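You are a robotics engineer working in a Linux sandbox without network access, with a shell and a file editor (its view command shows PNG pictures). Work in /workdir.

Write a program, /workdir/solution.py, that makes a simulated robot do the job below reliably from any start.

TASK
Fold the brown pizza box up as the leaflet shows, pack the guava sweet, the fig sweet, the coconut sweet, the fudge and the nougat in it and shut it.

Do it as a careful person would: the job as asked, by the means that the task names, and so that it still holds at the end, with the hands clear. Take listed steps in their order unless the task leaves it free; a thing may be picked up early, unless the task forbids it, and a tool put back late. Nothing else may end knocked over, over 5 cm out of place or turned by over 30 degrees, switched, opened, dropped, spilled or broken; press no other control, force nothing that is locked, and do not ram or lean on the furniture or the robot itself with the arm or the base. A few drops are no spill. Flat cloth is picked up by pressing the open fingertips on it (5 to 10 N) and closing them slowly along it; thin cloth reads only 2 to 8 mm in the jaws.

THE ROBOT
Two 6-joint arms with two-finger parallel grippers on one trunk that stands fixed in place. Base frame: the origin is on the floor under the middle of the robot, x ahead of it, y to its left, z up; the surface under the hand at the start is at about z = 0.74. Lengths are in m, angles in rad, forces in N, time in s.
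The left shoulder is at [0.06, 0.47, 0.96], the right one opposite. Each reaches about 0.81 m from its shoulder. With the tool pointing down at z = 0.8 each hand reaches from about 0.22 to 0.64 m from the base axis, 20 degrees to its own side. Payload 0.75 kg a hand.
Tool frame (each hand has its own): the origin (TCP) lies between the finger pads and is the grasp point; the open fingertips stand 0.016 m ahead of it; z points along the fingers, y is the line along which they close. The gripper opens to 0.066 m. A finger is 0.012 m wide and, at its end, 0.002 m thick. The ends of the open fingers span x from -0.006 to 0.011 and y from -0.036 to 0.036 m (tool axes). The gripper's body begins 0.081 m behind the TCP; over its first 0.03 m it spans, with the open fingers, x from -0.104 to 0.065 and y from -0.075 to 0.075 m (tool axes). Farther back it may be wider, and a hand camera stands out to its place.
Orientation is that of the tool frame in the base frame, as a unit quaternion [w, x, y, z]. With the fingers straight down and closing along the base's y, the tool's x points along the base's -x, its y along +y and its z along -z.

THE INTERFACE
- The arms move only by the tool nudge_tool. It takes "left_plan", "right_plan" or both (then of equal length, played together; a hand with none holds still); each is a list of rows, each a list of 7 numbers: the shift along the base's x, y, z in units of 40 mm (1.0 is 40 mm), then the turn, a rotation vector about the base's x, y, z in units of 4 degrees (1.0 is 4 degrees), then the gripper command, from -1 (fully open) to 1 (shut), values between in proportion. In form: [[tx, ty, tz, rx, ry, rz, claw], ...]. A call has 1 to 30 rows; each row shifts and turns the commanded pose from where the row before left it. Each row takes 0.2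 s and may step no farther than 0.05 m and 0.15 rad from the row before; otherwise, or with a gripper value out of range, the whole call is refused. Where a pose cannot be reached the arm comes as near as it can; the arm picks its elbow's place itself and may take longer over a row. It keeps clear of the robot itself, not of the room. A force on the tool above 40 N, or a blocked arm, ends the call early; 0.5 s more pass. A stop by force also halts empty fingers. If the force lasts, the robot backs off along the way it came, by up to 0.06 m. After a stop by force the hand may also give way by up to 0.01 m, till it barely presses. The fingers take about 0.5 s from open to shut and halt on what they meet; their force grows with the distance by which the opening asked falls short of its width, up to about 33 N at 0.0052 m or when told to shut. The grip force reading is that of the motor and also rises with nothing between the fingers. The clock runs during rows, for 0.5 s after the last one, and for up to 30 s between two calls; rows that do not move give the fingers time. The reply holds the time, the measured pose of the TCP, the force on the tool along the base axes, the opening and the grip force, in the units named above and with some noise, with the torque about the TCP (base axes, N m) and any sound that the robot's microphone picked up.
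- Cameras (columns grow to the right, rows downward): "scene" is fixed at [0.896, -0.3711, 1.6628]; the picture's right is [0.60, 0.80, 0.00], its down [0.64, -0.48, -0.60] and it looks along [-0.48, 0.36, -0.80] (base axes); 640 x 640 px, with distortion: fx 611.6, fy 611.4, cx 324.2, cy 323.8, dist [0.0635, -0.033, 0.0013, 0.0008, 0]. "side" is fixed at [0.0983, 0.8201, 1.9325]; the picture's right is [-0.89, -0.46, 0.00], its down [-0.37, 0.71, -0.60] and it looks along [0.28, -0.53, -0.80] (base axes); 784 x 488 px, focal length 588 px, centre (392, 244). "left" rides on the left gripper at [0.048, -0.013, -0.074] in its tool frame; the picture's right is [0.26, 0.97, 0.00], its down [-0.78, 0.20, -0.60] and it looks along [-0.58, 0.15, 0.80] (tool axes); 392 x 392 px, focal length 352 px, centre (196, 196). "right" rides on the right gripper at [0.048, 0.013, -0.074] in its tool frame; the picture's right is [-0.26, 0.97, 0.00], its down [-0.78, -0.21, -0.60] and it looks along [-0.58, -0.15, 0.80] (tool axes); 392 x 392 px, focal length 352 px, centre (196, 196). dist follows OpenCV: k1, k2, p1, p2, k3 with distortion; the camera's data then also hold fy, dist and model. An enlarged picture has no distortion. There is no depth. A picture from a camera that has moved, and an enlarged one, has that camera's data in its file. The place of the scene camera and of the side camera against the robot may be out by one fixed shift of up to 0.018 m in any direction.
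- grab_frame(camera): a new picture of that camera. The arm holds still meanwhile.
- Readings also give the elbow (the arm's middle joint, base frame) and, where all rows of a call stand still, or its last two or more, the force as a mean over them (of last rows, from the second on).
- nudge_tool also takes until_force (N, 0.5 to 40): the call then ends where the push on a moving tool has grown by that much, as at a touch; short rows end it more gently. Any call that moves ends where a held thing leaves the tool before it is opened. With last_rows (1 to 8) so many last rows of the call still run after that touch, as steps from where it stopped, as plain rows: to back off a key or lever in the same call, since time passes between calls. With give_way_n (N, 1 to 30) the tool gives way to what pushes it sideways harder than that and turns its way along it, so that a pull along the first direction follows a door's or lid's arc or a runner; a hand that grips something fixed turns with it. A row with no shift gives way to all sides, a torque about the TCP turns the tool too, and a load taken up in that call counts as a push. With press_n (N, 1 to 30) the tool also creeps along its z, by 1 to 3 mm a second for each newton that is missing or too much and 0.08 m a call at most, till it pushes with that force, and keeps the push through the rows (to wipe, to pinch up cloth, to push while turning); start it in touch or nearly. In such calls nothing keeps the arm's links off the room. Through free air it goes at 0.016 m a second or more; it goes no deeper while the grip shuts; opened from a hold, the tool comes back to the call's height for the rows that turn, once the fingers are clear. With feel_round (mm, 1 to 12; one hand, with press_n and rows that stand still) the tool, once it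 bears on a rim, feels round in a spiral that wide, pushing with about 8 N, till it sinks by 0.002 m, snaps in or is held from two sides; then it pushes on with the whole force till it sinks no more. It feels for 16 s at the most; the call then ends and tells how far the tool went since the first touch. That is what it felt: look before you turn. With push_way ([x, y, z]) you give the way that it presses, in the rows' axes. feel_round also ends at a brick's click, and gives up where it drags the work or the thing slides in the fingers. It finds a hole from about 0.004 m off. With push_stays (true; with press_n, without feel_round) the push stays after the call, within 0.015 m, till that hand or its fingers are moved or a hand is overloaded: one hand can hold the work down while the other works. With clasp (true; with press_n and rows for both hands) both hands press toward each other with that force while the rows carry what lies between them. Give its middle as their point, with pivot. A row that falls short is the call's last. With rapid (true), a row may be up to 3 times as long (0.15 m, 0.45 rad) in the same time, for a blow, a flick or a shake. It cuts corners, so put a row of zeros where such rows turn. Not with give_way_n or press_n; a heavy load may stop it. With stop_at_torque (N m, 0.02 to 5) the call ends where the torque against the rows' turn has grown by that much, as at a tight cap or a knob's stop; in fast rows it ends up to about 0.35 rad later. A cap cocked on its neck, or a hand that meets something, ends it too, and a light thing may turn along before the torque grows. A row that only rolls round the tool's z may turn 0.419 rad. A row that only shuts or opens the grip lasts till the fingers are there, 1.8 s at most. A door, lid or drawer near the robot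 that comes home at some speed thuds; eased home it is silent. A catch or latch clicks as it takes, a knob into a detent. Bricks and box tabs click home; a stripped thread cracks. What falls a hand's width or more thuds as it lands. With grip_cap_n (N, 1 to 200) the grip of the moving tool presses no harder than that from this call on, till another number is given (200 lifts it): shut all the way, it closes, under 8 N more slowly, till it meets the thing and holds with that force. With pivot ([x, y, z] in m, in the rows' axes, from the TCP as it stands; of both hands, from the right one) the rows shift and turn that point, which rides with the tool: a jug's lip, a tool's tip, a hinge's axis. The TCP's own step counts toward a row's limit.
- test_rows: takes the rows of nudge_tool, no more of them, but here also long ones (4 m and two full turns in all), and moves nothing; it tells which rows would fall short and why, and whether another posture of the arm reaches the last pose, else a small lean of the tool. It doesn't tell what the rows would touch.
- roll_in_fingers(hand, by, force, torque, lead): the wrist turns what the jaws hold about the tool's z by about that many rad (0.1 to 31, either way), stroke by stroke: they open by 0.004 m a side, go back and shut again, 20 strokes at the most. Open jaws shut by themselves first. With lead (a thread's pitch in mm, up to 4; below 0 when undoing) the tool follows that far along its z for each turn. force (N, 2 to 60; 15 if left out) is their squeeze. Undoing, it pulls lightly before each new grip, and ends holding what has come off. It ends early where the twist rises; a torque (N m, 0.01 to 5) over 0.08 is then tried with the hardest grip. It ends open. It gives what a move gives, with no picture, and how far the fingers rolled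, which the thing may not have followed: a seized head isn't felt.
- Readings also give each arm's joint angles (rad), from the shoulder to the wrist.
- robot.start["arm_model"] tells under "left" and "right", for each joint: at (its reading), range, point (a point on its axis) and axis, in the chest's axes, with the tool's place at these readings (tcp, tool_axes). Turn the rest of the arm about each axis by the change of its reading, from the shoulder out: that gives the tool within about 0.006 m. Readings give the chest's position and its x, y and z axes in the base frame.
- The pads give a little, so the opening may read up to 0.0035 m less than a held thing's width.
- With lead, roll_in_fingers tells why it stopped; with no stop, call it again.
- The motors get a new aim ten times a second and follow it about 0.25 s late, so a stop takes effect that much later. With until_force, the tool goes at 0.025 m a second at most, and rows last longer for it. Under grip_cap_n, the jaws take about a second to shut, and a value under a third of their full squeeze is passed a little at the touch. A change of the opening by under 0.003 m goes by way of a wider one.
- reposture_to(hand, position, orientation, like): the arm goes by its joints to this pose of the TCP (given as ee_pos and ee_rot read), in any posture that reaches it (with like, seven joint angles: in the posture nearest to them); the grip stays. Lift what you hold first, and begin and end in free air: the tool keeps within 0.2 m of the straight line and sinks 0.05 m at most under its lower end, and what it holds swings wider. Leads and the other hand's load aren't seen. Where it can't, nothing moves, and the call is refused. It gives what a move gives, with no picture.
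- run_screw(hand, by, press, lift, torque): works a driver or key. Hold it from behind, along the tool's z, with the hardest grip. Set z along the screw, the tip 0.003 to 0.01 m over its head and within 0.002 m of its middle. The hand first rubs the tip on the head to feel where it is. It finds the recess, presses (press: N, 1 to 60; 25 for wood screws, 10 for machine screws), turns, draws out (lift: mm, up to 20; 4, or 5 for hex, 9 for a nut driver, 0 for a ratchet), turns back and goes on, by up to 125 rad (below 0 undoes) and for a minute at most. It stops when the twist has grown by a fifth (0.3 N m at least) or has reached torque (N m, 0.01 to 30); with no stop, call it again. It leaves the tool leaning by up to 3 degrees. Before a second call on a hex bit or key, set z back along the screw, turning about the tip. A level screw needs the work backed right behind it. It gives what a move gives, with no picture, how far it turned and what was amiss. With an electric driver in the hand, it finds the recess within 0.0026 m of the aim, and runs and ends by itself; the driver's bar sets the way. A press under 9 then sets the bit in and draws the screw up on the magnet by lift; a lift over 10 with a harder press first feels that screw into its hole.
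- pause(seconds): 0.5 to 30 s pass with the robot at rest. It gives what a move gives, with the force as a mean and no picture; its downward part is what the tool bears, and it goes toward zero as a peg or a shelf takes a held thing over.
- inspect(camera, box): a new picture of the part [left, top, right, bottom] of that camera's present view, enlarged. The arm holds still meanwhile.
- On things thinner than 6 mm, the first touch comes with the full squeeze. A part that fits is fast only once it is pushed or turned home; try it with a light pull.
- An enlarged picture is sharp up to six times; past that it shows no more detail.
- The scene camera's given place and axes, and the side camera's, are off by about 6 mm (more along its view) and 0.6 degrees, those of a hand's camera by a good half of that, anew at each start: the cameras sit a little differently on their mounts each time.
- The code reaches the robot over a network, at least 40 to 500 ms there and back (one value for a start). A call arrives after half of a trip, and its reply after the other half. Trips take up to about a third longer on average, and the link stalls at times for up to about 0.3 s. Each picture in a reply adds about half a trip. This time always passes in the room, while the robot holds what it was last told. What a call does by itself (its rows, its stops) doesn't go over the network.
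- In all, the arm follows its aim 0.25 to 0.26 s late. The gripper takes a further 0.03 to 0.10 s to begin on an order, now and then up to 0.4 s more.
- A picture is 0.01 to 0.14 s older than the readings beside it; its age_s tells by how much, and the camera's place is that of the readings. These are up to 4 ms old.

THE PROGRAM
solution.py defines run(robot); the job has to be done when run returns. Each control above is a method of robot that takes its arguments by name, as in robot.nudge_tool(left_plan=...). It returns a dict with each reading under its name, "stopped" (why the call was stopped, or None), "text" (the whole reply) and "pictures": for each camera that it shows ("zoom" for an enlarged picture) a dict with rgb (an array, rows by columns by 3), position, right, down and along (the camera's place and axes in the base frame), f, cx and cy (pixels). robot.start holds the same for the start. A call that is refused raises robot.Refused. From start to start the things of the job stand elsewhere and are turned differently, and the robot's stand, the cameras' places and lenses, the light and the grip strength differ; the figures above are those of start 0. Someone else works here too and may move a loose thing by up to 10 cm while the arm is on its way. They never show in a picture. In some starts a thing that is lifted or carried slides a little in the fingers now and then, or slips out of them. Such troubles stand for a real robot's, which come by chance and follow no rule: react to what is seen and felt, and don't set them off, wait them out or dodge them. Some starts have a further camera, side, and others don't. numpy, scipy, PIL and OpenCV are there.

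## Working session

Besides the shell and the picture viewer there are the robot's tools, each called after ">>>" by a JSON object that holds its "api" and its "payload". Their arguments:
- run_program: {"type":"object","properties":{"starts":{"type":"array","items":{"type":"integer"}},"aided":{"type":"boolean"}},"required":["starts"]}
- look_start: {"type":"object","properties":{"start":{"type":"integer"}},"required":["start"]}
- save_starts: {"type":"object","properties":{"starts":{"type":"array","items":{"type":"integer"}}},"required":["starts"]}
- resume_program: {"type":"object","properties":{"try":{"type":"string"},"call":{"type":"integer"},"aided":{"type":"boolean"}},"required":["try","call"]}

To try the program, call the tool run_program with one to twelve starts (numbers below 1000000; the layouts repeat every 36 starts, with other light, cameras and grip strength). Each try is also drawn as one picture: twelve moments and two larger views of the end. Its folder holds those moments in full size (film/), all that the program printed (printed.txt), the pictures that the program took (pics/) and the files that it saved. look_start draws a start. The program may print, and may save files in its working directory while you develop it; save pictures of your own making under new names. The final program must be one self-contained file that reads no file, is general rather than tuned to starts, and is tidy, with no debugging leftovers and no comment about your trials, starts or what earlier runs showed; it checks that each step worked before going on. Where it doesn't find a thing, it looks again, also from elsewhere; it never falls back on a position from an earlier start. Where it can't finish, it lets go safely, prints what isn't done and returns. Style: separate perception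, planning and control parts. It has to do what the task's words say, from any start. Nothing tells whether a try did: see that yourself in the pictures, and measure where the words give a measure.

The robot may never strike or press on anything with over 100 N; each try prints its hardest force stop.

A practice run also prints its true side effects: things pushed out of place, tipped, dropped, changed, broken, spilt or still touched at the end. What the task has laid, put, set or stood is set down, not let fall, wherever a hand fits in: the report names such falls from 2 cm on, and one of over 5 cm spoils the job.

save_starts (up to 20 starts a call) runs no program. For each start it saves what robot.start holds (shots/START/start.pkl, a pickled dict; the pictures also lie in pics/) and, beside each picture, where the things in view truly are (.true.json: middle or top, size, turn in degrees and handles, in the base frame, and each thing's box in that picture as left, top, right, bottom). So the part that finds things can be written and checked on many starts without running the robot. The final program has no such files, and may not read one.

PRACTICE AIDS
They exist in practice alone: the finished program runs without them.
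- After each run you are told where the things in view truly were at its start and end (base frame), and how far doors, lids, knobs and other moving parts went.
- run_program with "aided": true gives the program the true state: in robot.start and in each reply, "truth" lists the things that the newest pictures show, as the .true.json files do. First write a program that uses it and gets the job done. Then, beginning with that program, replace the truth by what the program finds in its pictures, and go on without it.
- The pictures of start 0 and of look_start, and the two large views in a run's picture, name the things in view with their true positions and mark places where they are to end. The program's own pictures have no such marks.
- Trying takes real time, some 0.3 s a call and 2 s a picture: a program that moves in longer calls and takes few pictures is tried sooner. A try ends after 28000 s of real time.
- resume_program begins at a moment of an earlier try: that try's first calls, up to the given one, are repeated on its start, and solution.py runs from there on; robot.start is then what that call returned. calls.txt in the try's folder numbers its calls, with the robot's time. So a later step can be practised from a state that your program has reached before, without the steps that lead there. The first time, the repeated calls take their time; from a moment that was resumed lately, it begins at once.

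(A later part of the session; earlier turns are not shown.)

```bash
cd /workdir; cat src/c_vision.py
```

```text
# ---------------------------------------------------------------- perception

TABLE = 0.74
TABLE_TINT = np.array([-0.16, -0.23, 4.8])
OPEN = 0.066
FINGER = np.array([(7.9, 0.6, 16.2), (-1.7, 0.6, 16.2), (-16.3, 0.6, -53), (23.8, 25.9, -53), (7.9, 1.5, 16.2)]) * MM


class Picture:
    """A picture without distortion, the colours that matter in it, and the camera's place."""

    def __init__(self, data):
        rgb, self.f = np.ascontiguousarray(data['rgb']), float(data['f'])
        self.centre = np.array([data['cx'], data['cy']]) - 0.5
        if 'dist' in data:
            lens, plain = (np.array([[self.f, 0, self.centre[0]], [0, fy, self.centre[1]], [0, 0, 1]])
                           for fy in (data.get('fy', self.f), self.f))
            rgb = cv2.undistort(rgb, lens, np.array(data['dist'], float), None, plain)
        self.size = np.array(rgb.shape[1::-1])
        self.position = np.array(data['position'], float)
        self.axes = Rotation.from_matrix(np.stack([data['right'], data['down'], data['along']], 1)).as_matrix()
        self.rgb = cv2.GaussianBlur(rgb.astype(np.float32), (0, 0), 0.8) + 4
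        red, green, blue = cv2.split(self.rgb)
        self.card_light = np.log(np.maximum(2 * red - green, 20))
        smooth = cv2.GaussianBlur(self.rgb, (0, 0), 1.2)
        self.redness, self.blueness = np.log(smooth[..., 0] / smooth[..., 1]), np.log(smooth[..., 2] / smooth[..., 1])
        self.table = (self.redness < -0.04) & (self.blueness < -0.09)
        self.card = ((self.redness > np.where(smooth[..., 0] < 85, 0.11, 0.03)) & (self.redness < 0.5)
                     & (self.blueness < -0.09) & (self.blueness > -0.6))
        other = cv2.morphologyEx((~self.table & ~self.card).astype(np.uint8), cv2.MORPH_OPEN, np.ones((7, 7)))
        self.hidden = cv2.dilate(other, np.ones((7, 7))) > 0
        self.fingers = np.zeros(self.hidden.shape, bool)
        tint = np.dstack([self.redness, self.blueness, np.log(smooth.mean(2))])
        self.tint = tint - (np.median(tint[self.table], 0) if self.table.mean() > 0.02 else TABLE_TINT)

    def pixels(self, points):
        seen = (points - self.position) @ self.axes
        return self.centre + self.f * seen[..., :2] / np.maximum(seen[..., 2:], 1e-3)

    def inside(self, uv, margin=2):
        return ((uv >= margin) & (uv <= self.size - 1 - margin)).all(-1)

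    def at(self, image, uv):
        uv = np.clip(uv, -1, 2000).astype(np.float32).reshape(-1, uv.shape[-2], 2)
        return cv2.remap(image.astype(np.float32), uv[..., 0], uv[..., 1], cv2.INTER_LINEAR,
                         borderMode=cv2.BORDER_REPLICATE)

    def outline(self, corners):
        return cv2.convexHull(np.clip(self.pixels(corners), -3000, 3000).astype(np.float32))[:, 0]

    def covered(self, bodies, margin):
        """The pixels in which these convex bodies show, with a margin."""
        mask = np.zeros(self.hidden.shape, np.uint8)
        for corners in bodies:
            cv2.fillConvexPoly(mask, np.round(self.outline(corners)).astype(np.int32), 1)
        return cv2.dilate(mask, np.ones((2 * margin + 1,) * 2)) > 0


def normals_in(picture, points, along, outward):
    """The pixels of points on edges, and the edges' outward normals in the picture."""
    uv = picture.pixels(points)
    tangent = picture.pixels(points + along * MM) - uv
    normal = tangent[:, ::-1] * [1, -1] / (np.linalg.norm(tangent, axis=1)[:, None] + 1e-9)
    return uv, normal * np.sign(((picture.pixels(points + outward * MM) - uv) * normal).sum(1))[:, None]


def falls_across(picture, image, uv, normal, reach):
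    """By how much the image falls along each normal, pixel by pixel from -reach to reach."""
    steps = np.arange(-reach - 1.0, reach + 2)
    profile = picture.at(image, uv[:, None] + normal[:, None] * steps[:, None])
    return profile[:, :-2] - profile[:, 2:]


def strongest(falls):
    """Offset and strength of the best edge in each row, near ones preferred."""
    reach = falls.shape[1] // 2
    offsets, rows = np.arange(-reach, reach + 1), np.arange(len(falls))
    best = np.clip((falls * (1 - 0.5 * (offsets / reach) ** 2)).argmax(1), 1, 2 * reach - 1)
    before, peak, after = falls[rows, best - 1], falls[rows, best], falls[rows, best + 1]
    fine = np.clip(0.5 * (before - after) / np.minimum(before - 2 * peak + after, -1e-6), -0.5, 0.5)
    return offsets[best] + fine, np.where((peak >= before) & (peak >= after), peak, 0)


class Edges:
    """The cut edges of a box that a picture should show, and where it does show them."""

    def __init__(self, picture, box, reach, panels=None):
        self.picture = picture
        R, t = box.frames()
        keep = np.ones(len(SHEET.owner), bool) if panels is None else np.isin(SHEET.owner, [NAMES.index(n) for n in panels])
        owner, points = SHEET.owner[keep], SHEET.points[keep].copy()
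        face, outward = R[owner][:, :, 2], np.einsum('nij,nj->ni', R[owner], SHEET.outward[keep])
        to_eye = picture.position - box.place(owner, points)
        distance = np.linalg.norm(to_eye, axis=1)
        facing = (face * to_eye).sum(1) / distance
        points[:, 2] = np.sign(facing) * CARD / 2
        places = box.place(owner, points)
        uv, normal = normals_in(picture, places, np.cross(face, outward), outward)
        hits = box.hits(picture.position, places + outward * MM)
        hits[owner, np.arange(len(owner))] = np.inf
        seen = ((np.abs(facing) > 0.12) & picture.inside(uv, 3) & (hits.min(0) > 1 - 0.003 / distance)
                & (picture.at(picture.hidden, uv)[0] < 0.5))
        either = (np.isfinite(hits.min(0)) & ((outward * to_eye).sum(1) < 0.1 * distance))[seen]
        self.owner, self.points, self.normal, uv = owner[seen], points[seen], normal[seen], uv[seen]
        self.spacing = np.minimum(picture.f * 0.004 / distance[seen] / 6, 1)
        self.offset = self.strength = np.zeros(0)
        if seen.any():
            falls = falls_across(picture, picture.card_light, uv, self.normal, reach)
            self.offset, self.strength = strongest(np.where(either[:, None], 1.5 * np.abs(falls), falls))
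        self.uv = uv + self.normal * self.offset[:, None]
        self.found = self.strength > 0.08
        if seen.any():
            self.found &= (picture.at(picture.hidden, self.uv)[0] < 0.5) & picture.inside(self.uv)
            self.found &= picture.at(picture.card, self.uv - 3 * self.normal)[0] > 0.4

    def misses(self, box):
        """How far, in pixels, the box's edges lie from those found."""
        misses = ((self.picture.pixels(box.place(self.owner, self.points)) - self.uv) * self.normal).sum(1)
        return misses[self.found]


class Fingers:
    """The outlines of a hand's own fingers in its picture; they tell how the camera sits on the hand."""

    def __init__(self, view, reach):
        lines = []
        for s in (-1, 1):
            y = s * (view.opening / MM / 2 + 0.6)
            for a, b, out, part in (((7.9, y, 16.2), (-1.7, y, 16.2), (0, 0, 1), np.linspace(0.2, 0.8, 5)),
                                    ((-1.7, y, 16.2), (-9.1, y, -18.8), (-1, 0, 0), np.linspace(0.05, 1, 8)),
                                    ((7.9, y + s * 0.9, 16.2), (12.5, y + s * 8.1, -3.8), (1, 0, 0.3), np.linspace(0.1, 1, 7))):
                a, b = np.array(a) * MM, np.array(b) * MM
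                lines += [[a + (b - a) * u, unit(b - a), out] for u in part]
        self.view = view
        self.points, along, outward = np.array(lines).transpose(1, 0, 2)
        p, R = view.tool
        uv, self.normal = normals_in(view, p + self.points @ R.T, along @ R.T, outward @ R.T)
        light, colour = view.rgb.max(2), view.rgb.max(2) - view.rgb.min(2)
        dark = -np.clip(np.maximum(light - 54, 0) / 50 + np.maximum(colour / 20 - 0.25, 0), 0, 1.2)
        offset, strength = strongest(falls_across(view, dark, uv, self.normal, reach))
        self.uv, self.found = uv + self.normal * offset[:, None], (strength > 0.25) & view.inside(uv)

    def misses(self):
        p, R = self.view.tool
        return ((self.view.pixels(p + self.points @ R.T) - self.uv) * self.normal).sum(1)[self.found]


class Calibration:
    """How an arm and its camera truly sit: joint zeros, give under the arm's weight, the camera's mount."""

    SPREAD = np.r_[[0.02, 0.03, 0.03, 0.04, 0.05, 0.05], [0.003, 0.003], [0.003] * 3, [0.004] * 3]

    def __init__(self, kinematics):
        self.kinematics, self.values = kinematics, np.zeros(14)

    def joint_errors(self, q):
        errors = self.values[:6].copy()
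        errors[1:3] += self.values[6:8] * self.kinematics.weight_torques(q)[1:3]
        return errors


class HandView(Picture):
    """A picture of a hand's camera, placed by the arm's calibration."""

    def __init__(self, data, calibration, q, opening):
        super().__init__(data)
        self.calibration, self.q, self.opening = calibration, q.copy(), opening
        p, R = calibration.kinematics.pose(q)
        self.mount = (self.position - p) @ R, R.T @ self.axes
        self.place()
        p, R = self.tool
        self.fingers = self.covered([p + (FINGER + [0, opening / 2, 0]) * [1, s, 1] @ R.T for s in (-1, 1)], 4)
        self.hidden |= self.fingers

    def place(self):
        values = self.calibration.values
        self.tool = p, R = self.calibration.kinematics.pose(self.q + self.calibration.joint_errors(self.q))
        self.position, self.axes = p + R @ (self.mount[0] + values[8:11]), R @ turn(values[11:]) @ self.mount[1]


def robust_fit(misses, x, prior, spread, scale, rounds=3):
    """Gauss-Newton with outliers weighed down and a Gaussian prior."""
    x = np.array(x, float)
    for _ in range(rounds):
        r = misses(x)
        J = np.stack([(misses(x + 1e-5 * e) - r) / 1e-5 for e in np.eye(len(x))], 1)
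        weights = 1 / (1 + (r / scale) ** 2) ** 2 / (3 * scale) ** 2
        normal = J.T @ (J * weights[:, None]) + np.diag(1 / spread ** 2)
        x -= np.linalg.solve(normal, J.T @ (weights * r) + (x - prior) / spread ** 2)
    return x


def calibrate(views, box, reaches):
    """Fits the arms' calibrations and the flat blank's place to hand pictures of it."""
    arms = list({id(view.calibration): view.calibration for view in views}.values())
    names = ['x', 'y', 'z', 'yaw']

    def apply(x):
        for i, arm in enumerate(arms):
            if (arm.values != x[4 + 14 * i:18 + 14 * i]).any():
                arm.values = x[4 + 14 * i:18 + 14 * i].copy()
                for view in views:
                    if view.calibration is arm:
                        view.place()
        return box.changed(dict(zip(names, x)))

    def misses(x):
        blank = apply(x)
        return np.concatenate([e.misses(blank) for e in edges] + [f.misses() for f in fingers])

    x = np.r_[[box[n] for n in names], np.concatenate([arm.values for arm in arms])]
    prior = np.r_[x[:2], TABLE, x[3], np.zeros(14 * len(arms))]
    spread = np.r_[0.03, 0.03, 0.001, 0.1, np.tile(Calibration.SPREAD, len(arms))]
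    for reach in reaches:
        edges = [Edges(view, apply(x), reach) for view in views]
        fingers = [Fingers(view, min(reach, 25)) for view in views]
        x = robust_fit(misses, x, prior, spread, reach / 2.5, 2)
    return apply(x)


def agreement(views, box, panels=None, reach=3):
    """How many of the box's edge points the pictures bear out, and how many they should show."""
    edges = [Edges(view, box, reach, panels) for view in views]
    return (sum(e.spacing[e.found & (np.abs(e.offset) < reach - 0.6)].sum() for e in edges),
            sum(e.spacing.sum() for e in edges))


def with_children(*names):
    return [panel for name in names for panel in [name] + with_children(*(n for n in NAMES if PANELS[n][0] == name))]


def support(views, box, panels=None):
    """How well the pictures bear out these panels' edges; those that should show and do not count against it."""
    edges = [Edges(view, box, 4, panels) for view in views]
    lines = sum((e.spacing * (np.minimum(e.strength / 0.25, 1) * e.found * (1 - (e.offset / 5) ** 2) - 0.25)).sum() for e in edges)
    return lines + sum((view.covered(box.sheets(), 0) & ~view.hidden).ravel() @ (view.card * 1.0 - view.table).ravel() for view in views) / 100


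def track(views, box, spreads, reaches, panels=None):
    """Fits the named values of the box to the pictures."""
    names = list(spreads)
    x = prior = np.array([box[n] for n in names])
    for reach in reaches:
        edges = [Edges(view, box.changed(dict(zip(names, x))), reach, panels) for view in views]
        x = robust_fit(lambda x: np.concatenate([e.misses(box.changed(dict(zip(names, x)))) for e in edges]),
                       x, prior, np.array(list(spreads.values())), reach / 2.5, 2)
    return box.changed(dict(zip(names, x)))


class Plan:
    """The table seen from above, as a grid."""

    CORNER, CELL, SHAPE = np.array([0.0, -0.8]), 0.004, (230, 400)

    def __init__(self):
        cells = np.stack(np.meshgrid(*map(np.arange, self.SHAPE), indexing='ij'), -1)
        self.xy = self.CORNER + cells * self.CELL
        self.within_reach = (self.xy[..., 0] > 0.17) & (np.hypot(self.xy[..., 0] - 0.06, np.abs(self.xy[..., 1]) - 0.4) < 0.8)

    def of(self, picture, image, z=TABLE):
        """An image of a picture laid on the table, and which cells the picture shows."""
        points = np.concatenate([self.xy, np.full((*self.SHAPE, 1), z)], -1)
        uv = picture.pixels(points)
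        seen = picture.inside(uv) & ((points - picture.position) @ picture.axes[:, 2] > 0.05)
        return picture.at(image, uv) * seen, seen


PLAN = Plan()


def find_box(pictures, box, turns):
    """The rough place of a box that is folded like this one and turned from it by one of these angles."""
    evidence = [PLAN.of(picture, (picture.card & ~picture.hidden) * 1.0 - picture.table)[0] for picture in pictures]
    middle, reach = box.point(0, 85, 0), np.arange(-45, 46) * 2 * PLAN.CELL
    around = middle + np.stack(np.meshgrid(reach, reach, [0], indexing='ij'), -1).reshape(-1, 3)
    margin, best = cv2.getStructuringElement(cv2.MORPH_ELLIPSE, (21, 21)), (-np.inf, None)
    for yaw in box['yaw'] + turns:
        corner = middle - turn(UP * yaw) @ [0, 0.085, 0]
        turned, scores = box.changed(dict(x=corner[0], y=corner[1], yaw=yaw)), 0
        for picture, image in zip(pictures, evidence):
            inside = np.isfinite(turned.hits(picture.position, around).min(0)).reshape(91, 91).astype(np.float32)
            inside = cv2.resize(inside, (181, 181))
            scores += cv2.filter2D(image, -1, 2 * inside - cv2.dilate(inside, margin), borderType=cv2.BORDER_CONSTANT)
        cell = np.unravel_index(scores.argmax(), PLAN.SHAPE)
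        if scores[cell] > best[0]:
            x, y = corner[:2] + PLAN.xy[cell] - middle[:2]
            best = scores[cell], turned.changed(dict(x=x, y=y))
    return best[1]


def share(views, box, panels=None):
    found, expected = agreement(views, box, panels)
    return found / (expected + 10)


def locate(views, box, panels, wide):
    """The box where the pictures show these panels; a wide search also finds it if it has been pushed away."""
    def fitted(start):
        return track(views, start, dict(x=0.01, y=0.01, yaw=0.06), (30, 20, 12, 7, 4, 3), panels)

    best = fitted(box)
    if wide:
        starts = [box.changed({name: box[name] + s * step}) for name, step in (('x', 0.012), ('y', 0.012), ('yaw', 0.07)) for s in (-1, 1)]
        starts.append(find_box(views, box, np.arange(-45, 46, 3) * DEG))
        best = max([best] + [fitted(start) for start in starts], key=lambda each: agreement(views, each, panels)[0])
    return best


def measure(views, box, choices, wide=False):
    """The box as the pictures show it. Each of the choices lists the ways in which some creases may now stand."""
    loose = with_children(*(name for ways in choices for name in ways[0]))
    box = locate(views, box, [name for name in NAMES if name not in loose], wide)
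    for ways in choices:
        states = [box] + [box.changed(way) for way in ways]
        box = max(states, key=lambda state: support(views, state, with_children(*ways[0])))
    free = {name: 2 * DEG for ways in choices for name in ways[0]}
    return track(views, box, dict(x=0.003, y=0.003, yaw=0.02, **free), (6, 4, 3))


def angles_of(name, low, high, step=2):
    return [{name: degrees * DEG} for degrees in np.arange(low, high + 1, step)]


# size in mm; the ranges of redness, blueness and brightness against the table's
SWEETS = {'guava sweet': ((58, 38, 26), (0.58, 9), (-0.1, 0.3), (-9, 9)),
          'fig sweet': ((50, 40, 28), (0.22, 9), (0.33, 9), (-9, 9)),
          'coconut sweet': ((54, 36, 22), (-9, 0.05), (0.25, 9), (-9, 9)),
          'fudge': ((56, 36, 24), (0.15, 9), (-9, -0.35), (-9, 9)),
          'nougat': ((60, 32, 24), (0.13, 0.38), (-0.18, 0.12), (-9, -0.15))}
CUBE = np.array([(x, y, z) for x in (-0.5, 0.5) for y in (-0.5, 0.5) for z in (0, 1)])


class Sweet:
    """A sweet as it lies: the middle of its foot, its turn, and its length, width and height."""

    def __init__(self, name, foot, yaw, size):
        self.name, self.foot, self.yaw, self.size = name, np.array(foot, float), yaw, np.array(size, float)
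        self.axes = turn(UP * yaw)

    def moved(self, foot, yaw):
        return Sweet(self.name, foot, yaw, self.size)

    def corners(self):
        return self.foot + CUBE * self.size @ self.axes.T

    def distances(self, points):
        """How far these points lie outside it; inside they count below zero."""
        beyond = np.abs((points - self.foot - UP * self.size[2] / 2) @ self.axes) - self.size / 2
        return np.linalg.norm(np.maximum(beyond, 0), axis=-1) + np.minimum(beyond.max(-1), 0)


class SweetImage:
    """Which pixels of a picture speak for one of the sweets, and which against it."""

    def __init__(self, picture, name, box):
        def coloured(name):
            low, high = np.array(SWEETS[name][1:]).T
            return ((picture.tint > low) & (picture.tint < high)).all(2)

        self.picture, on_box = picture, picture.covered(box.sheets(), 3)
        self.own = coloured(name) & ~picture.fingers
        if name == 'nougat':
            self.own &= ~on_box | (picture.tint[..., 2] < -0.6)
        own = cv2.morphologyEx(self.own.astype(np.uint8), cv2.MORPH_CLOSE, np.ones((7, 7))) > 0
        others = np.any([coloured(other) for other in SWEETS if other not in (name, 'nougat')], 0)
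        ground = (np.abs(picture.tint[..., :2]) < 0.1).all(2) | (on_box & picture.card)
        weights = np.select([picture.fingers, own, ground, others], [0, 1, -1, -0.2], 0.4)
        self.sums = [np.cumsum(image, 1, dtype=np.float32) - image / 2 for image in (weights, own * 1.0, ~picture.fingers * 1.0)]

    def within(self, sweet, count=1):
        """Sums over a sweet's outline (of the weights, of its colour, of what is in sight), and the outline's area."""
        corners = self.picture.outline(sweet.corners())
        sides = np.roll(corners, -1, 0) - corners
        uv = corners[:, None] + sides[:, None] * np.linspace(0.025, 0.975, 20)[:, None]
        rise = sides[:, 1:] / 20 * (np.abs(uv[..., 1] - self.picture.size[1] / 2) < self.picture.size[1] / 2)
        return [(self.picture.at(image, uv) * rise).sum() for image in self.sums[:count]], cv2.contourArea(corners) + 1


def fit_sweet(images, start):
    """The sweet where it best fills what the pictures show of it, and how well it does, from -1 to 1."""
    def at(x):
        return start.moved(start.foot + [x[0] * MM, x[1] * MM, 0], x[2] * 2 * DEG)

    def cost(x):
        return -sum(image.within(at(x))[0][0] for image in images)

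    def search(x):
        return optimize.minimize(cost, x, method='Nelder-Mead', options=dict(
            initial_simplex=np.r_[[x], x + 6 * np.eye(3)], xatol=0.1, fatol=np.inf))

    turns = sorted((np.array([0, 0, half]) for half in np.arange(0, 90, 15.0)), key=cost)
    sweet = at(search(min((search(x) for x in turns[:3]), key=lambda result: result.fun).x).x)
    sums, areas = zip(*(image.within(sweet, 3) for image in images))
    filled, coloured, shown = np.sum(sums, 0)
    wider = Sweet(sweet.name, sweet.foot, sweet.yaw, sweet.size + [0.012, 0.012, 0.005])
    around, _, shown_around = np.sum([image.within(wider, 3)[0] for image in images], 0) - [filled, coloured, shown]
    if max(each[2] / area for each, area in zip(sums, areas)) < 0.6 or coloured < 0.2 * shown:
        return sweet, -1.0
    return sweet, (filled / shown - around / max(shown_around, 1)) / 2


def find_sweet(pictures, name, box, near=None):
    """A sweet as these pictures show it, or None. With `near`, only the table within 0.16 m of that place is searched."""
    images, total, count = [SweetImage(picture, name, box) for picture in pictures], 0, 0.5
    for image in images:
        own, seen = PLAN.of(image.picture, image.own, TABLE + 0.018)
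        total, count = total + own, count + seen * (PLAN.of(image.picture, image.picture.fingers, TABLE + 0.018)[0] < 0.5)
    evidence = cv2.blur(total / count, (8, 8)) - cv2.blur(total / count, (25, 25))
    evidence *= PLAN.within_reach if near is None else np.linalg.norm(PLAN.xy - near[:2], axis=2) < 0.16
    size, fits = np.array(SWEETS[name][0]) * MM, []
    for _ in range(3):
        cell = np.unravel_index(evidence.argmax(), PLAN.SHAPE)
        if evidence[cell] < 0.05:
            break
        foot = np.r_[PLAN.xy[cell], TABLE]
        foot[2] += CARD * (SHEET.panel_at(box.local(foot)[:2] * MM) == 0)
        showing = [image for image in images if image.picture.inside(image.picture.pixels(foot), -20)]
        for order, doubt in (((0, 1, 2), 0), ((0, 2, 1), 0.06), ((1, 2, 0), 0.08)):
            sweet, quality = fit_sweet(showing, Sweet(name, foot, 0, size[list(order)]))
            fits.append((quality - doubt, sweet))
            if quality > 0.85:
                return sweet
        evidence *= np.linalg.norm(PLAN.xy - foot[:2], axis=2) > 0.05
    quality, sweet = max(fits, key=lambda fit: fit[0], default=(-1, None))
    return sweet if quality > 0.45 else None


class Ground:
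    """Where the table is free, and how far each place is from the things that stand on it beyond the box."""

    def __init__(self, pictures, box, sweets):
        free = np.any([PLAN.of(picture, picture.table & ~picture.fingers)[0] > 0.9 for picture in pictures], 0)
        places = np.dstack([PLAN.xy, np.full(PLAN.SHAPE, TABLE)])
        known = (SHEET.panel_at(box.local(places)[..., :2] * MM) != 255) | np.any([s.distances(places) < 0.004 for s in sweets], 0)
        taken = cv2.morphologyEx((~free & ~known).astype(np.uint8), cv2.MORPH_OPEN, cv2.getStructuringElement(cv2.MORPH_ELLIPSE, (13, 13)))
        beyond = (taken > 0) & (PLAN.xy[..., 0] > 0.47) & (np.abs(PLAN.xy[..., 1]) < 0.5)
        self.room, self.headroom = ((ndimage.distance_transform_edt(~mask) - ndimage.distance_transform_edt(mask)) * PLAN.CELL
                                    for mask in (taken > 0, beyond))

    @staticmethod
    def at(image, points):
        return ndimage.map_coordinates(image, np.moveaxis((points[..., :2] - PLAN.CORNER) / PLAN.CELL, -1, 0), order=1, mode='nearest')
```

```bash
cd /workdir; cat src/d_plan.py
```

```text
# ---------------------------------------------------------------- planning

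TIP = np.array([3.1, 0, 16.2]) * MM
WRIST = 0.216
NO_PUSH = np.zeros(3)
SHOULDERS = {'left': np.array([0.06, 0.47, 0.96]), 'right': np.array([0.06, -0.47, 0.96])}


class Pose:
    """Where the middle between the fingertips is to be, the tool's axes, the opening, and the push of a tip."""

    def __init__(self, tip, axes, gap=OPEN, push=NO_PUSH, finger=0):
        self.tip, self.axes, self.gap, self.push, self.finger = np.array(tip, float), axes, gap, np.array(push, float), finger

    @staticmethod
    def at(point, axes, gap=OPEN, finger=0, push=0.0, jaws=None):
        """The pose with the lowest point of one finger's tip (-1 or 1; 0 for both) at a point."""
        tip = point - axes[:, 1] * finger * gap / 2 + UP * 4.8 * MM * abs(axes[2, 0])
        return Pose(tip, axes, gap if jaws is None else jaws, -UP * push, finger * gap / 2)

    def but(self, **changes):
        return Pose(**{**vars(self), **changes})

    def raised(self, by):
        return self.but(tip=self.tip + UP * by, push=NO_PUSH)

    def backed(self, by):
        return self.but(tip=self.tip - self.axes[:, 2] * by, push=NO_PUSH)

    def tool(self):
        return self.tip - self.axes @ TIP, self.axes

    def towards(self, other, step=0.025):
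        """Even steps from this pose to another."""
        w = turn_of(other.axes @ self.axes.T)
        count = 1 + int(max(np.linalg.norm(other.tip - self.tip) / step, np.linalg.norm(w) / 0.12,
                            np.linalg.norm(other.push - self.push) / 6))
        return [Pose(self.tip + (other.tip - self.tip) * u, turn(w * u) @ self.axes, self.gap + (other.gap - self.gap) * u,
                     self.push + (other.push - self.push) * u, other.finger) for u in np.arange(1, count + 1) / count]


def through(start, poses, step=0.025):
    """A path along straight lines from one pose through others."""
    path = []
    for pose in poses:
        path += start.towards(pose, step)
        start = pose
    return path


def leaning(box, hand, lean, close):
    """Tool axes for a hand that leans back by these degrees along the box's x and y and closes along a line of the box.

    Of the two ways round, it is the one with the camera towards the hand's own shoulder."""
    axes = tool_frame(-box.way(*np.tan(np.array(lean) * DEG), 1), box.way(*close, 0))
    return axes * [-1, -1, 1] if axes[:, 0] @ (SHOULDERS[hand] - [0.4, 0, 0.96]) < 0 else axes


def rolled(axes, out, degrees):
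    """Tool axes turned so that the finger on the side `out` rises."""
    return turn(cross(out, UP) * degrees * DEG) @ axes


def finger_on(axes, way):
    return 1 if axes[:, 1] @ way > 0 else -1


def finger_outline(gap, fingers):
    """Points along the edges of these fingers, from the middle between the tips, in tool axes."""
    ends = np.array([[(7.9, 0.6, 16.2), (23.8, 0.6, -53)], [(-1.7, 0.6, 16.2), (-16.3, 0.6, -53)],
                     [(7.9, 1.5, 16.2), (23.8, 25.9, -53)], [(-1.7, 1.5, 16.2), (-16.3, 25.9, -53)]]) * MM
    points = np.concatenate([np.linspace(a, b, 60) for a, b in ends]) + [0, gap / 2, 0]
    return np.concatenate([points * [1, finger, 1] for finger in fingers]) - TIP


def against(box, name, spot, axes, gap=0.0, fingers=(-1, 1), force=0.0):
    """The pose in which fingers bear on a panel's outer face, with their tip at a spot of it (mm on the flat blank)."""
    index = NAMES.index(name)
    R, t = (part[index] for part in box.frames())
    finger = np.mean(fingers) * gap / 2
    tip = R @ (np.array([*spot, 0]) * MM) + t - axes[:, 1] * finger
    points = (tip + finger_outline(gap, fingers) @ axes.T - t) @ R
    over = SHEET.panel_at(points[:, :2]) == index
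    depth = max(points[over, 2].max(initial=0.0), 0.0) + CARD / 2
    return Pose(tip - R[:, 2] * depth, axes, gap, R[:, 2] * force, finger)


YIELD, SET = 13.0, 0.6


def set_after(degrees):
    """The angle that a crease keeps after it was bent this far."""
    return SET * max(degrees - YIELD, 0)


def moment(length, degrees, rest):
    """What a crease of this length (mm) pushes back with, in N m, when it is bent from the angle it rests at."""
    return 2.1e-5 * length * max(degrees - max(rest, set_after(degrees)), 0)


class Flap:
    """A panel that is bent up from the table, and the place along its crease where a finger meets it (all in mm)."""

    def __init__(self, name, along, last=None):
        _, crease, out, outline = PANELS[name]
        self.name, self.last, self.out = name, last or name, np.array(out, float)
        self.crease = np.where(self.out == 0, along, crease)
        self.length = np.ptp(np.array(outline) @ self.out[::-1])
        self.width = next(w for w in np.arange(60, 0, -0.25)
                          if SHEET.panel_at((self.crease + self.out * w) * MM) == NAMES.index(self.last))

    def at(self, box, out, z):
        return box.point(*(self.crease + self.out * out), z)

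    def edge(self, box):
        """How far out from the crease and how high above the table the lower side of the free edge is."""
        corner = np.array([[*(self.crease + self.out * self.width), -1.5]]) * MM
        corner = box.local(box.place([NAMES.index(self.last)], corner)[0])
        return (corner[:2] - self.crease) @ self.out, corner[2]


class Pinch:
    """Lifts the edge of a flat flap: one tip slides up to it on the table, the other holds fast on the card inside the
    crease, and the hand then rolls over that tip."""

    def __init__(self, box, flap, hand, tilt):
        self.box, self.flap, self.tilt, self.out = box, flap, tilt, box.way(*flap.out, 0)
        self.axes = leaning(box, hand, (0, 0), flap.out)
        self.outer = finger_on(self.axes, self.out)

    def open(self, z, push=0.0, jaws=None):
        point = self.flap.at(self.box, self.flap.edge(self.box)[0] + 2.5, z)
        gap = min(OPEN, (self.flap.width + 21) * MM)
        return Pose.at(point, rolled(self.axes, self.out, self.tilt), gap, self.outer, push, jaws).but(finger=0.0)

    def closed(self, roll, gap, push, pull):
        point = self.flap.at(self.box, self.flap.edge(self.box)[0] - 0.5 - gap / MM, 2.2)
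        point = point + UP * max(0, gap * np.sin(-roll * DEG) - 0.0027)
        pose = Pose.at(point, rolled(self.axes, self.out, roll), gap - 0.003 * (max(roll, 0) / 30) ** 2, -self.outer, jaws=0)
        return pose.but(finger=-self.outer * gap / 2 * np.clip((roll - self.tilt) / 3, 0, 1), push=-UP * push - self.out * pull)

    def levelling(self, gap):
        return [self.closed(self.tilt * (1 - u), gap, 14 + 6 * u, 6 * u) for u in np.arange(1, 11) / 10]

    def rolling(self, gap, first, last, step):
        return [self.closed(roll, gap, 20, 6) for roll in np.linspace(first, last, int((last - first) / step) + 1)[1:]]


def holding(box, hand, x, y, lean, gap, push):
    """The pose in which the fingertips press the card on the table."""
    return Pose.at(box.point(x, y, 3), leaning(box, hand, (0, lean), (1, 0)), gap, push=push)


def between(first, last, step):
    return np.linspace(first, last, int(abs(last - first) / step) + 2)


def bend_path(box, flap, axes, angles, rest):
    """A finger's pad follows the edge of a flap up, and its tip then presses the flap over."""
    out, path = box.way(*flap.out, 0), []
    first_bite = np.clip(flap.edge(box)[1] - 1.5, 0, 10)
    for degrees in angles:
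        c, s = np.cos(degrees * DEG), np.sin(degrees * DEG)
        along, outer = out * c + UP * s, out * s - UP * c
        bite = np.interp(degrees, [40, 85], [first_bite, 11])
        point = flap.at(box, np.interp(degrees, [35, 60], [-1.5, 0.6]), 1.5) + (along * flap.width + outer * 1.5 - (UP if c > 0 else along) * bite) * MM
        lever = (flap.width - bite * (s if c > 0 else 1)) * MM
        push = -outer * moment(flap.length, degrees, rest) / lever - out * np.interp(degrees, [30, 50], [2.5, 0])
        path.append(Pose.at(point, axes, np.interp(degrees, [100, 150], [OPEN, 0.025]), finger_on(axes, out)).but(push=push))
    return path


def ear_path(box, name, hand, angles, rest):
    """A fingertip sweeps an ear round its upright crease, low down so that the side wall stays put."""
    _, (x, y), (_, out), outline = PANELS[name]
    lever, side, path = np.ptp(np.array(outline)[:, 1]) - 17, np.sign(x), []
    for degrees in angles:
        axes = leaning(box, hand, (side * np.interp(degrees, [50, 130], [5, -6]), out * 16), (1, 0))
        outer, gap = finger_on(axes, box.way(side, 0, 0)), np.interp(degrees, [60, 110], [0.05, 0])
        path.append(against(box.changed({name: degrees * DEG}), name, (side * 107, y + out * lever), axes, gap, (outer,),
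                            moment(43, degrees, rest) / lever / MM))
    return path


def nudge_pose(box, name, hand, degrees, push=0.0):
    """A fingertip against the outside of a side wall that stands at this angle."""
    flap = Flap(name, -40)
    out, axes = box.way(*flap.out, 0), leaning(box, hand, (0, -12), flap.out)
    return Pose.at(flap.at(box, 48 * np.cos(degrees * DEG) + 1.5, 36), axes, 0.03, finger_on(axes, out)).but(push=-out * push)


def lid_at(box, degrees):
    """The box with its back wall and lid raised by these degrees in all, shared as their creases give."""
    back = np.interp(degrees, [0, 140, 180], [0, 80, 90])
    return box.changed({'back wall': back * DEG, 'lid': (degrees - back) * DEG})


def lid_lift_path(box, hand, angles):
    """The fingers hold the lid's flap and raise the lid by it."""
    path = []
    for degrees in angles:
        state = lid_at(box, degrees).changed({'lid flap': max(box['lid flap'], 95 * DEG)})
        tip = state.place([NAMES.index('lid flap')], np.array([[0, 342, 0]]) * MM)[0]
        path.append(Pose(tip, leaning(box, hand, (0, 90 - degrees - state['lid flap'] / DEG), (0, 1)), 0.0))
    return path


def lid_swing_path(box, hand, angles):
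    """The shut fingers push the lid up and over from behind."""
    return [against(lid_at(box, degrees), 'lid', (0, np.interp(degrees, [20, 70, 180], [316, 305, 290])),
                    leaning(box, hand, (0, np.interp(degrees, [50, 180], [48, 25])), (1, 0)), force=1.0) for degrees in angles]


FRONT = ('front wall', 'wall top', 'inner wall')
RAISING = np.array([(4, 5, 12), (18, 9, 18), (40, 11, 21), (66, 11, 22), (90, 12, 22), (90, 35, 29), (90, 48, 30)], float)


def astride(box, hand, y, z, gap, lean, push=0.0):
    """A pose astride the front wall, given by its outer fingertip's place and the opening (mm)."""
    axes = leaning(box, hand, (0, -lean), (0, 1))
    return Pose.at(box.point(0, y, z), axes, gap * MM, finger_on(axes, box.way(0, -1, 0)), push).but(finger=0.0)


def raise_front_path(box, hand):
    """One finger slides under the end of the front wall's strip and raises it; the other then backs the wall."""
    if box['wall top'] + box['inner wall'] > 62 * DEG:
        first = astride(box, hand, -168, 20, 66, 38)
        return [first] + through(first, [astride(box, hand, -118, 24, 66, 38), astride(box, hand, -99, 32, 62, 34)], 0.005)
    flap, axes, path = Flap('wall top', 0, 'inner wall'), leaning(box, hand, (0, -30), (0, 1)), []
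    inner = finger_on(axes, box.way(0, 1, 0))
    for place in np.arange(0, len(RAISING) - 0.9, 1 / 4):
        angles = (np.interp(place, np.arange(len(RAISING)), column) * DEG for column in RAISING.T)
        state = box.changed({name: max(angle, box[name]) for name, angle in zip(FRONT, angles)})
        total = sum(state[name] for name in FRONT) / DEG
        if total < 80:
            along_back = axes[:, 2] * np.cos(19.4 * DEG) - axes[:, 1] * inner * np.sin(19.4 * DEG)
            path.append(Pose(flap.at(box, *flap.edge(state)) + (along_back * 16 - axes[:, 1] * inner * 1.5) * MM, axes, 0.0))
        else:
            pose, gap = against(state, 'inner wall', (0, -180), axes, 0.0, (inner,), 3.0), np.interp(total, [85, 130], [0, 0.052])
            path.append(Pose(pose.tip - axes[:, 1] * inner * gap / 2, axes, gap, pose.push, inner * gap / 2))
    edge_out, edge_z = flap.edge(box)
    low = np.clip(edge_z - 9, 1, box.local(path[0].tip)[2])
    outside, under = (path[0].but(tip=flap.at(box, edge_out + offset, low)) for offset in (7, -9))
    return [outside] + through(outside, [under, path[0]], 0.005) + path[1:]


def roll_in_path(box, hand, start):
    """The fingers go down astride the front wall, which folds the inner wall down until a pad bears on its edge.

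    The opening changes in wide steps only, since the jaws make a small change by way of a wider opening."""
    path = []
    for z, gap, lean, push in ((38, 46, 27, 3), (33, 40, 18, 7), (24, 34, 8, 8), (12, 34, 0, 8), (7, 34, 0, 5)):
        end = astride(box, hand, -99, z, gap, lean, push)
        path += [pose.but(gap=gap * MM) for pose in start.towards(end, 0.004)]
        start = end
    return path


def watching(box, hand, x, y, height=150, lean=5):
    """A pose from which a hand's camera looks along the box at a place of it."""
    side = 1 if hand == 'left' else -1
    axes = leaning(box, hand, (0, -lean if hand == hands_for(box)[0] else lean), (1, 0))
    along = axes @ [-0.58, side * 0.15, 0.8]
    eye = box.point(x, y, 15) + along * (height + 75) * MM / along[2]
    return Pose(eye - axes @ (np.array([0.048, -side * 0.013, -0.074]) - TIP), axes)


def hands_for(box):
    """The hand on the side of the box's front, and the one on the side of its lid."""
    return ('left', 'right') if box.way(0, -1, 0)[1] > 0 else ('right', 'left')


def looking_at(hand, target, height, heading, nod=0, tilt=0):
    """A pose with the tips at a height above the table, whose camera looks at a point.

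    The heading counts from straight ahead towards the other arm; a nod makes the view steeper."""
    side = 1 if hand == 'left' else -1
    ahead = turn(UP * -side * heading * DEG)[:, 0]
    axes = turn(cross(UP, ahead) * nod * DEG) @ turn(ahead * side * tilt * DEG) @ tool_frame(-UP, cross(UP, ahead))
    eye, along = axes @ (np.array([0.048, -side * 0.013, -0.074]) - TIP), axes @ [-0.58, side * 0.15, 0.8]
    return Pose(target - eye - along * (TABLE + height + eye[2] - target[2]) / -along[2], axes)


# place on the blank's front half and on its lid half (mm); height, heading, nod, tilt
SURVEY = [((0, -60), (0, 230), 0.17, 50, 15, 0), ((-90, -130), (-70, 280), 0.16, 0, 0, 18),
          ((80, -110), (80, 270), 0.14, 130, 10, -15), ((-90, -110), (-80, 150), 0.10, 90, 22, 15),
          ((90, 40), (90, 130), 0.11, 90, -15, -20), ((-60, -150), (-40, 320), 0.09, 20, 10, -18),
          ((-70, 20), (-70, 140), 0.09, 70, -10, 22), ((70, -120), (70, 280), 0.08, 100, 0, 0)]


def survey_poses(box, hand):
    """Poses from which a hand sees the flat blank with its joints turned in many ways, each on its own side."""
    side, poses = 1 if hand == 'left' else -1, []
    middle, in_front = box.point(0, 85, 0)[1], box.way(0, -1, 0)[1] * side > 0
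    for front, back, *view in SURVEY:
        x, y = front if in_front else back
        pose = looking_at(hand, box.point(x * -np.sign(box.way(1, 0, 0)[0]), y, 0), *view)
        tip = [np.clip(pose.tip[0], 0.27, 0.42), middle + side * max(side * (pose.tip[1] - middle), 0.14), pose.tip[2]]
        poses.append(pose.but(tip=tip))
    return poses


def scan_poses(hand):
    """Poses from which a hand sees its half of the table."""
    side = 1 if hand == 'left' else -1
    return [looking_at(hand, UP * TABLE, 0.27, heading, nod).but(tip=[x, side * y, TABLE + 0.27])
            for x, y, heading, nod in ((0.3, 0.14, 15, 30), (0.42, 0.34, 30, 15), (0.42, 0.52, 15, 15), (0.3, 0.44, 70, 40))]


def standby(hand):
    return looking_at(hand, UP * TABLE, 0.2, 40).but(tip=[0.32, 0.4 if hand == 'left' else -0.4, TABLE + 0.2])
```

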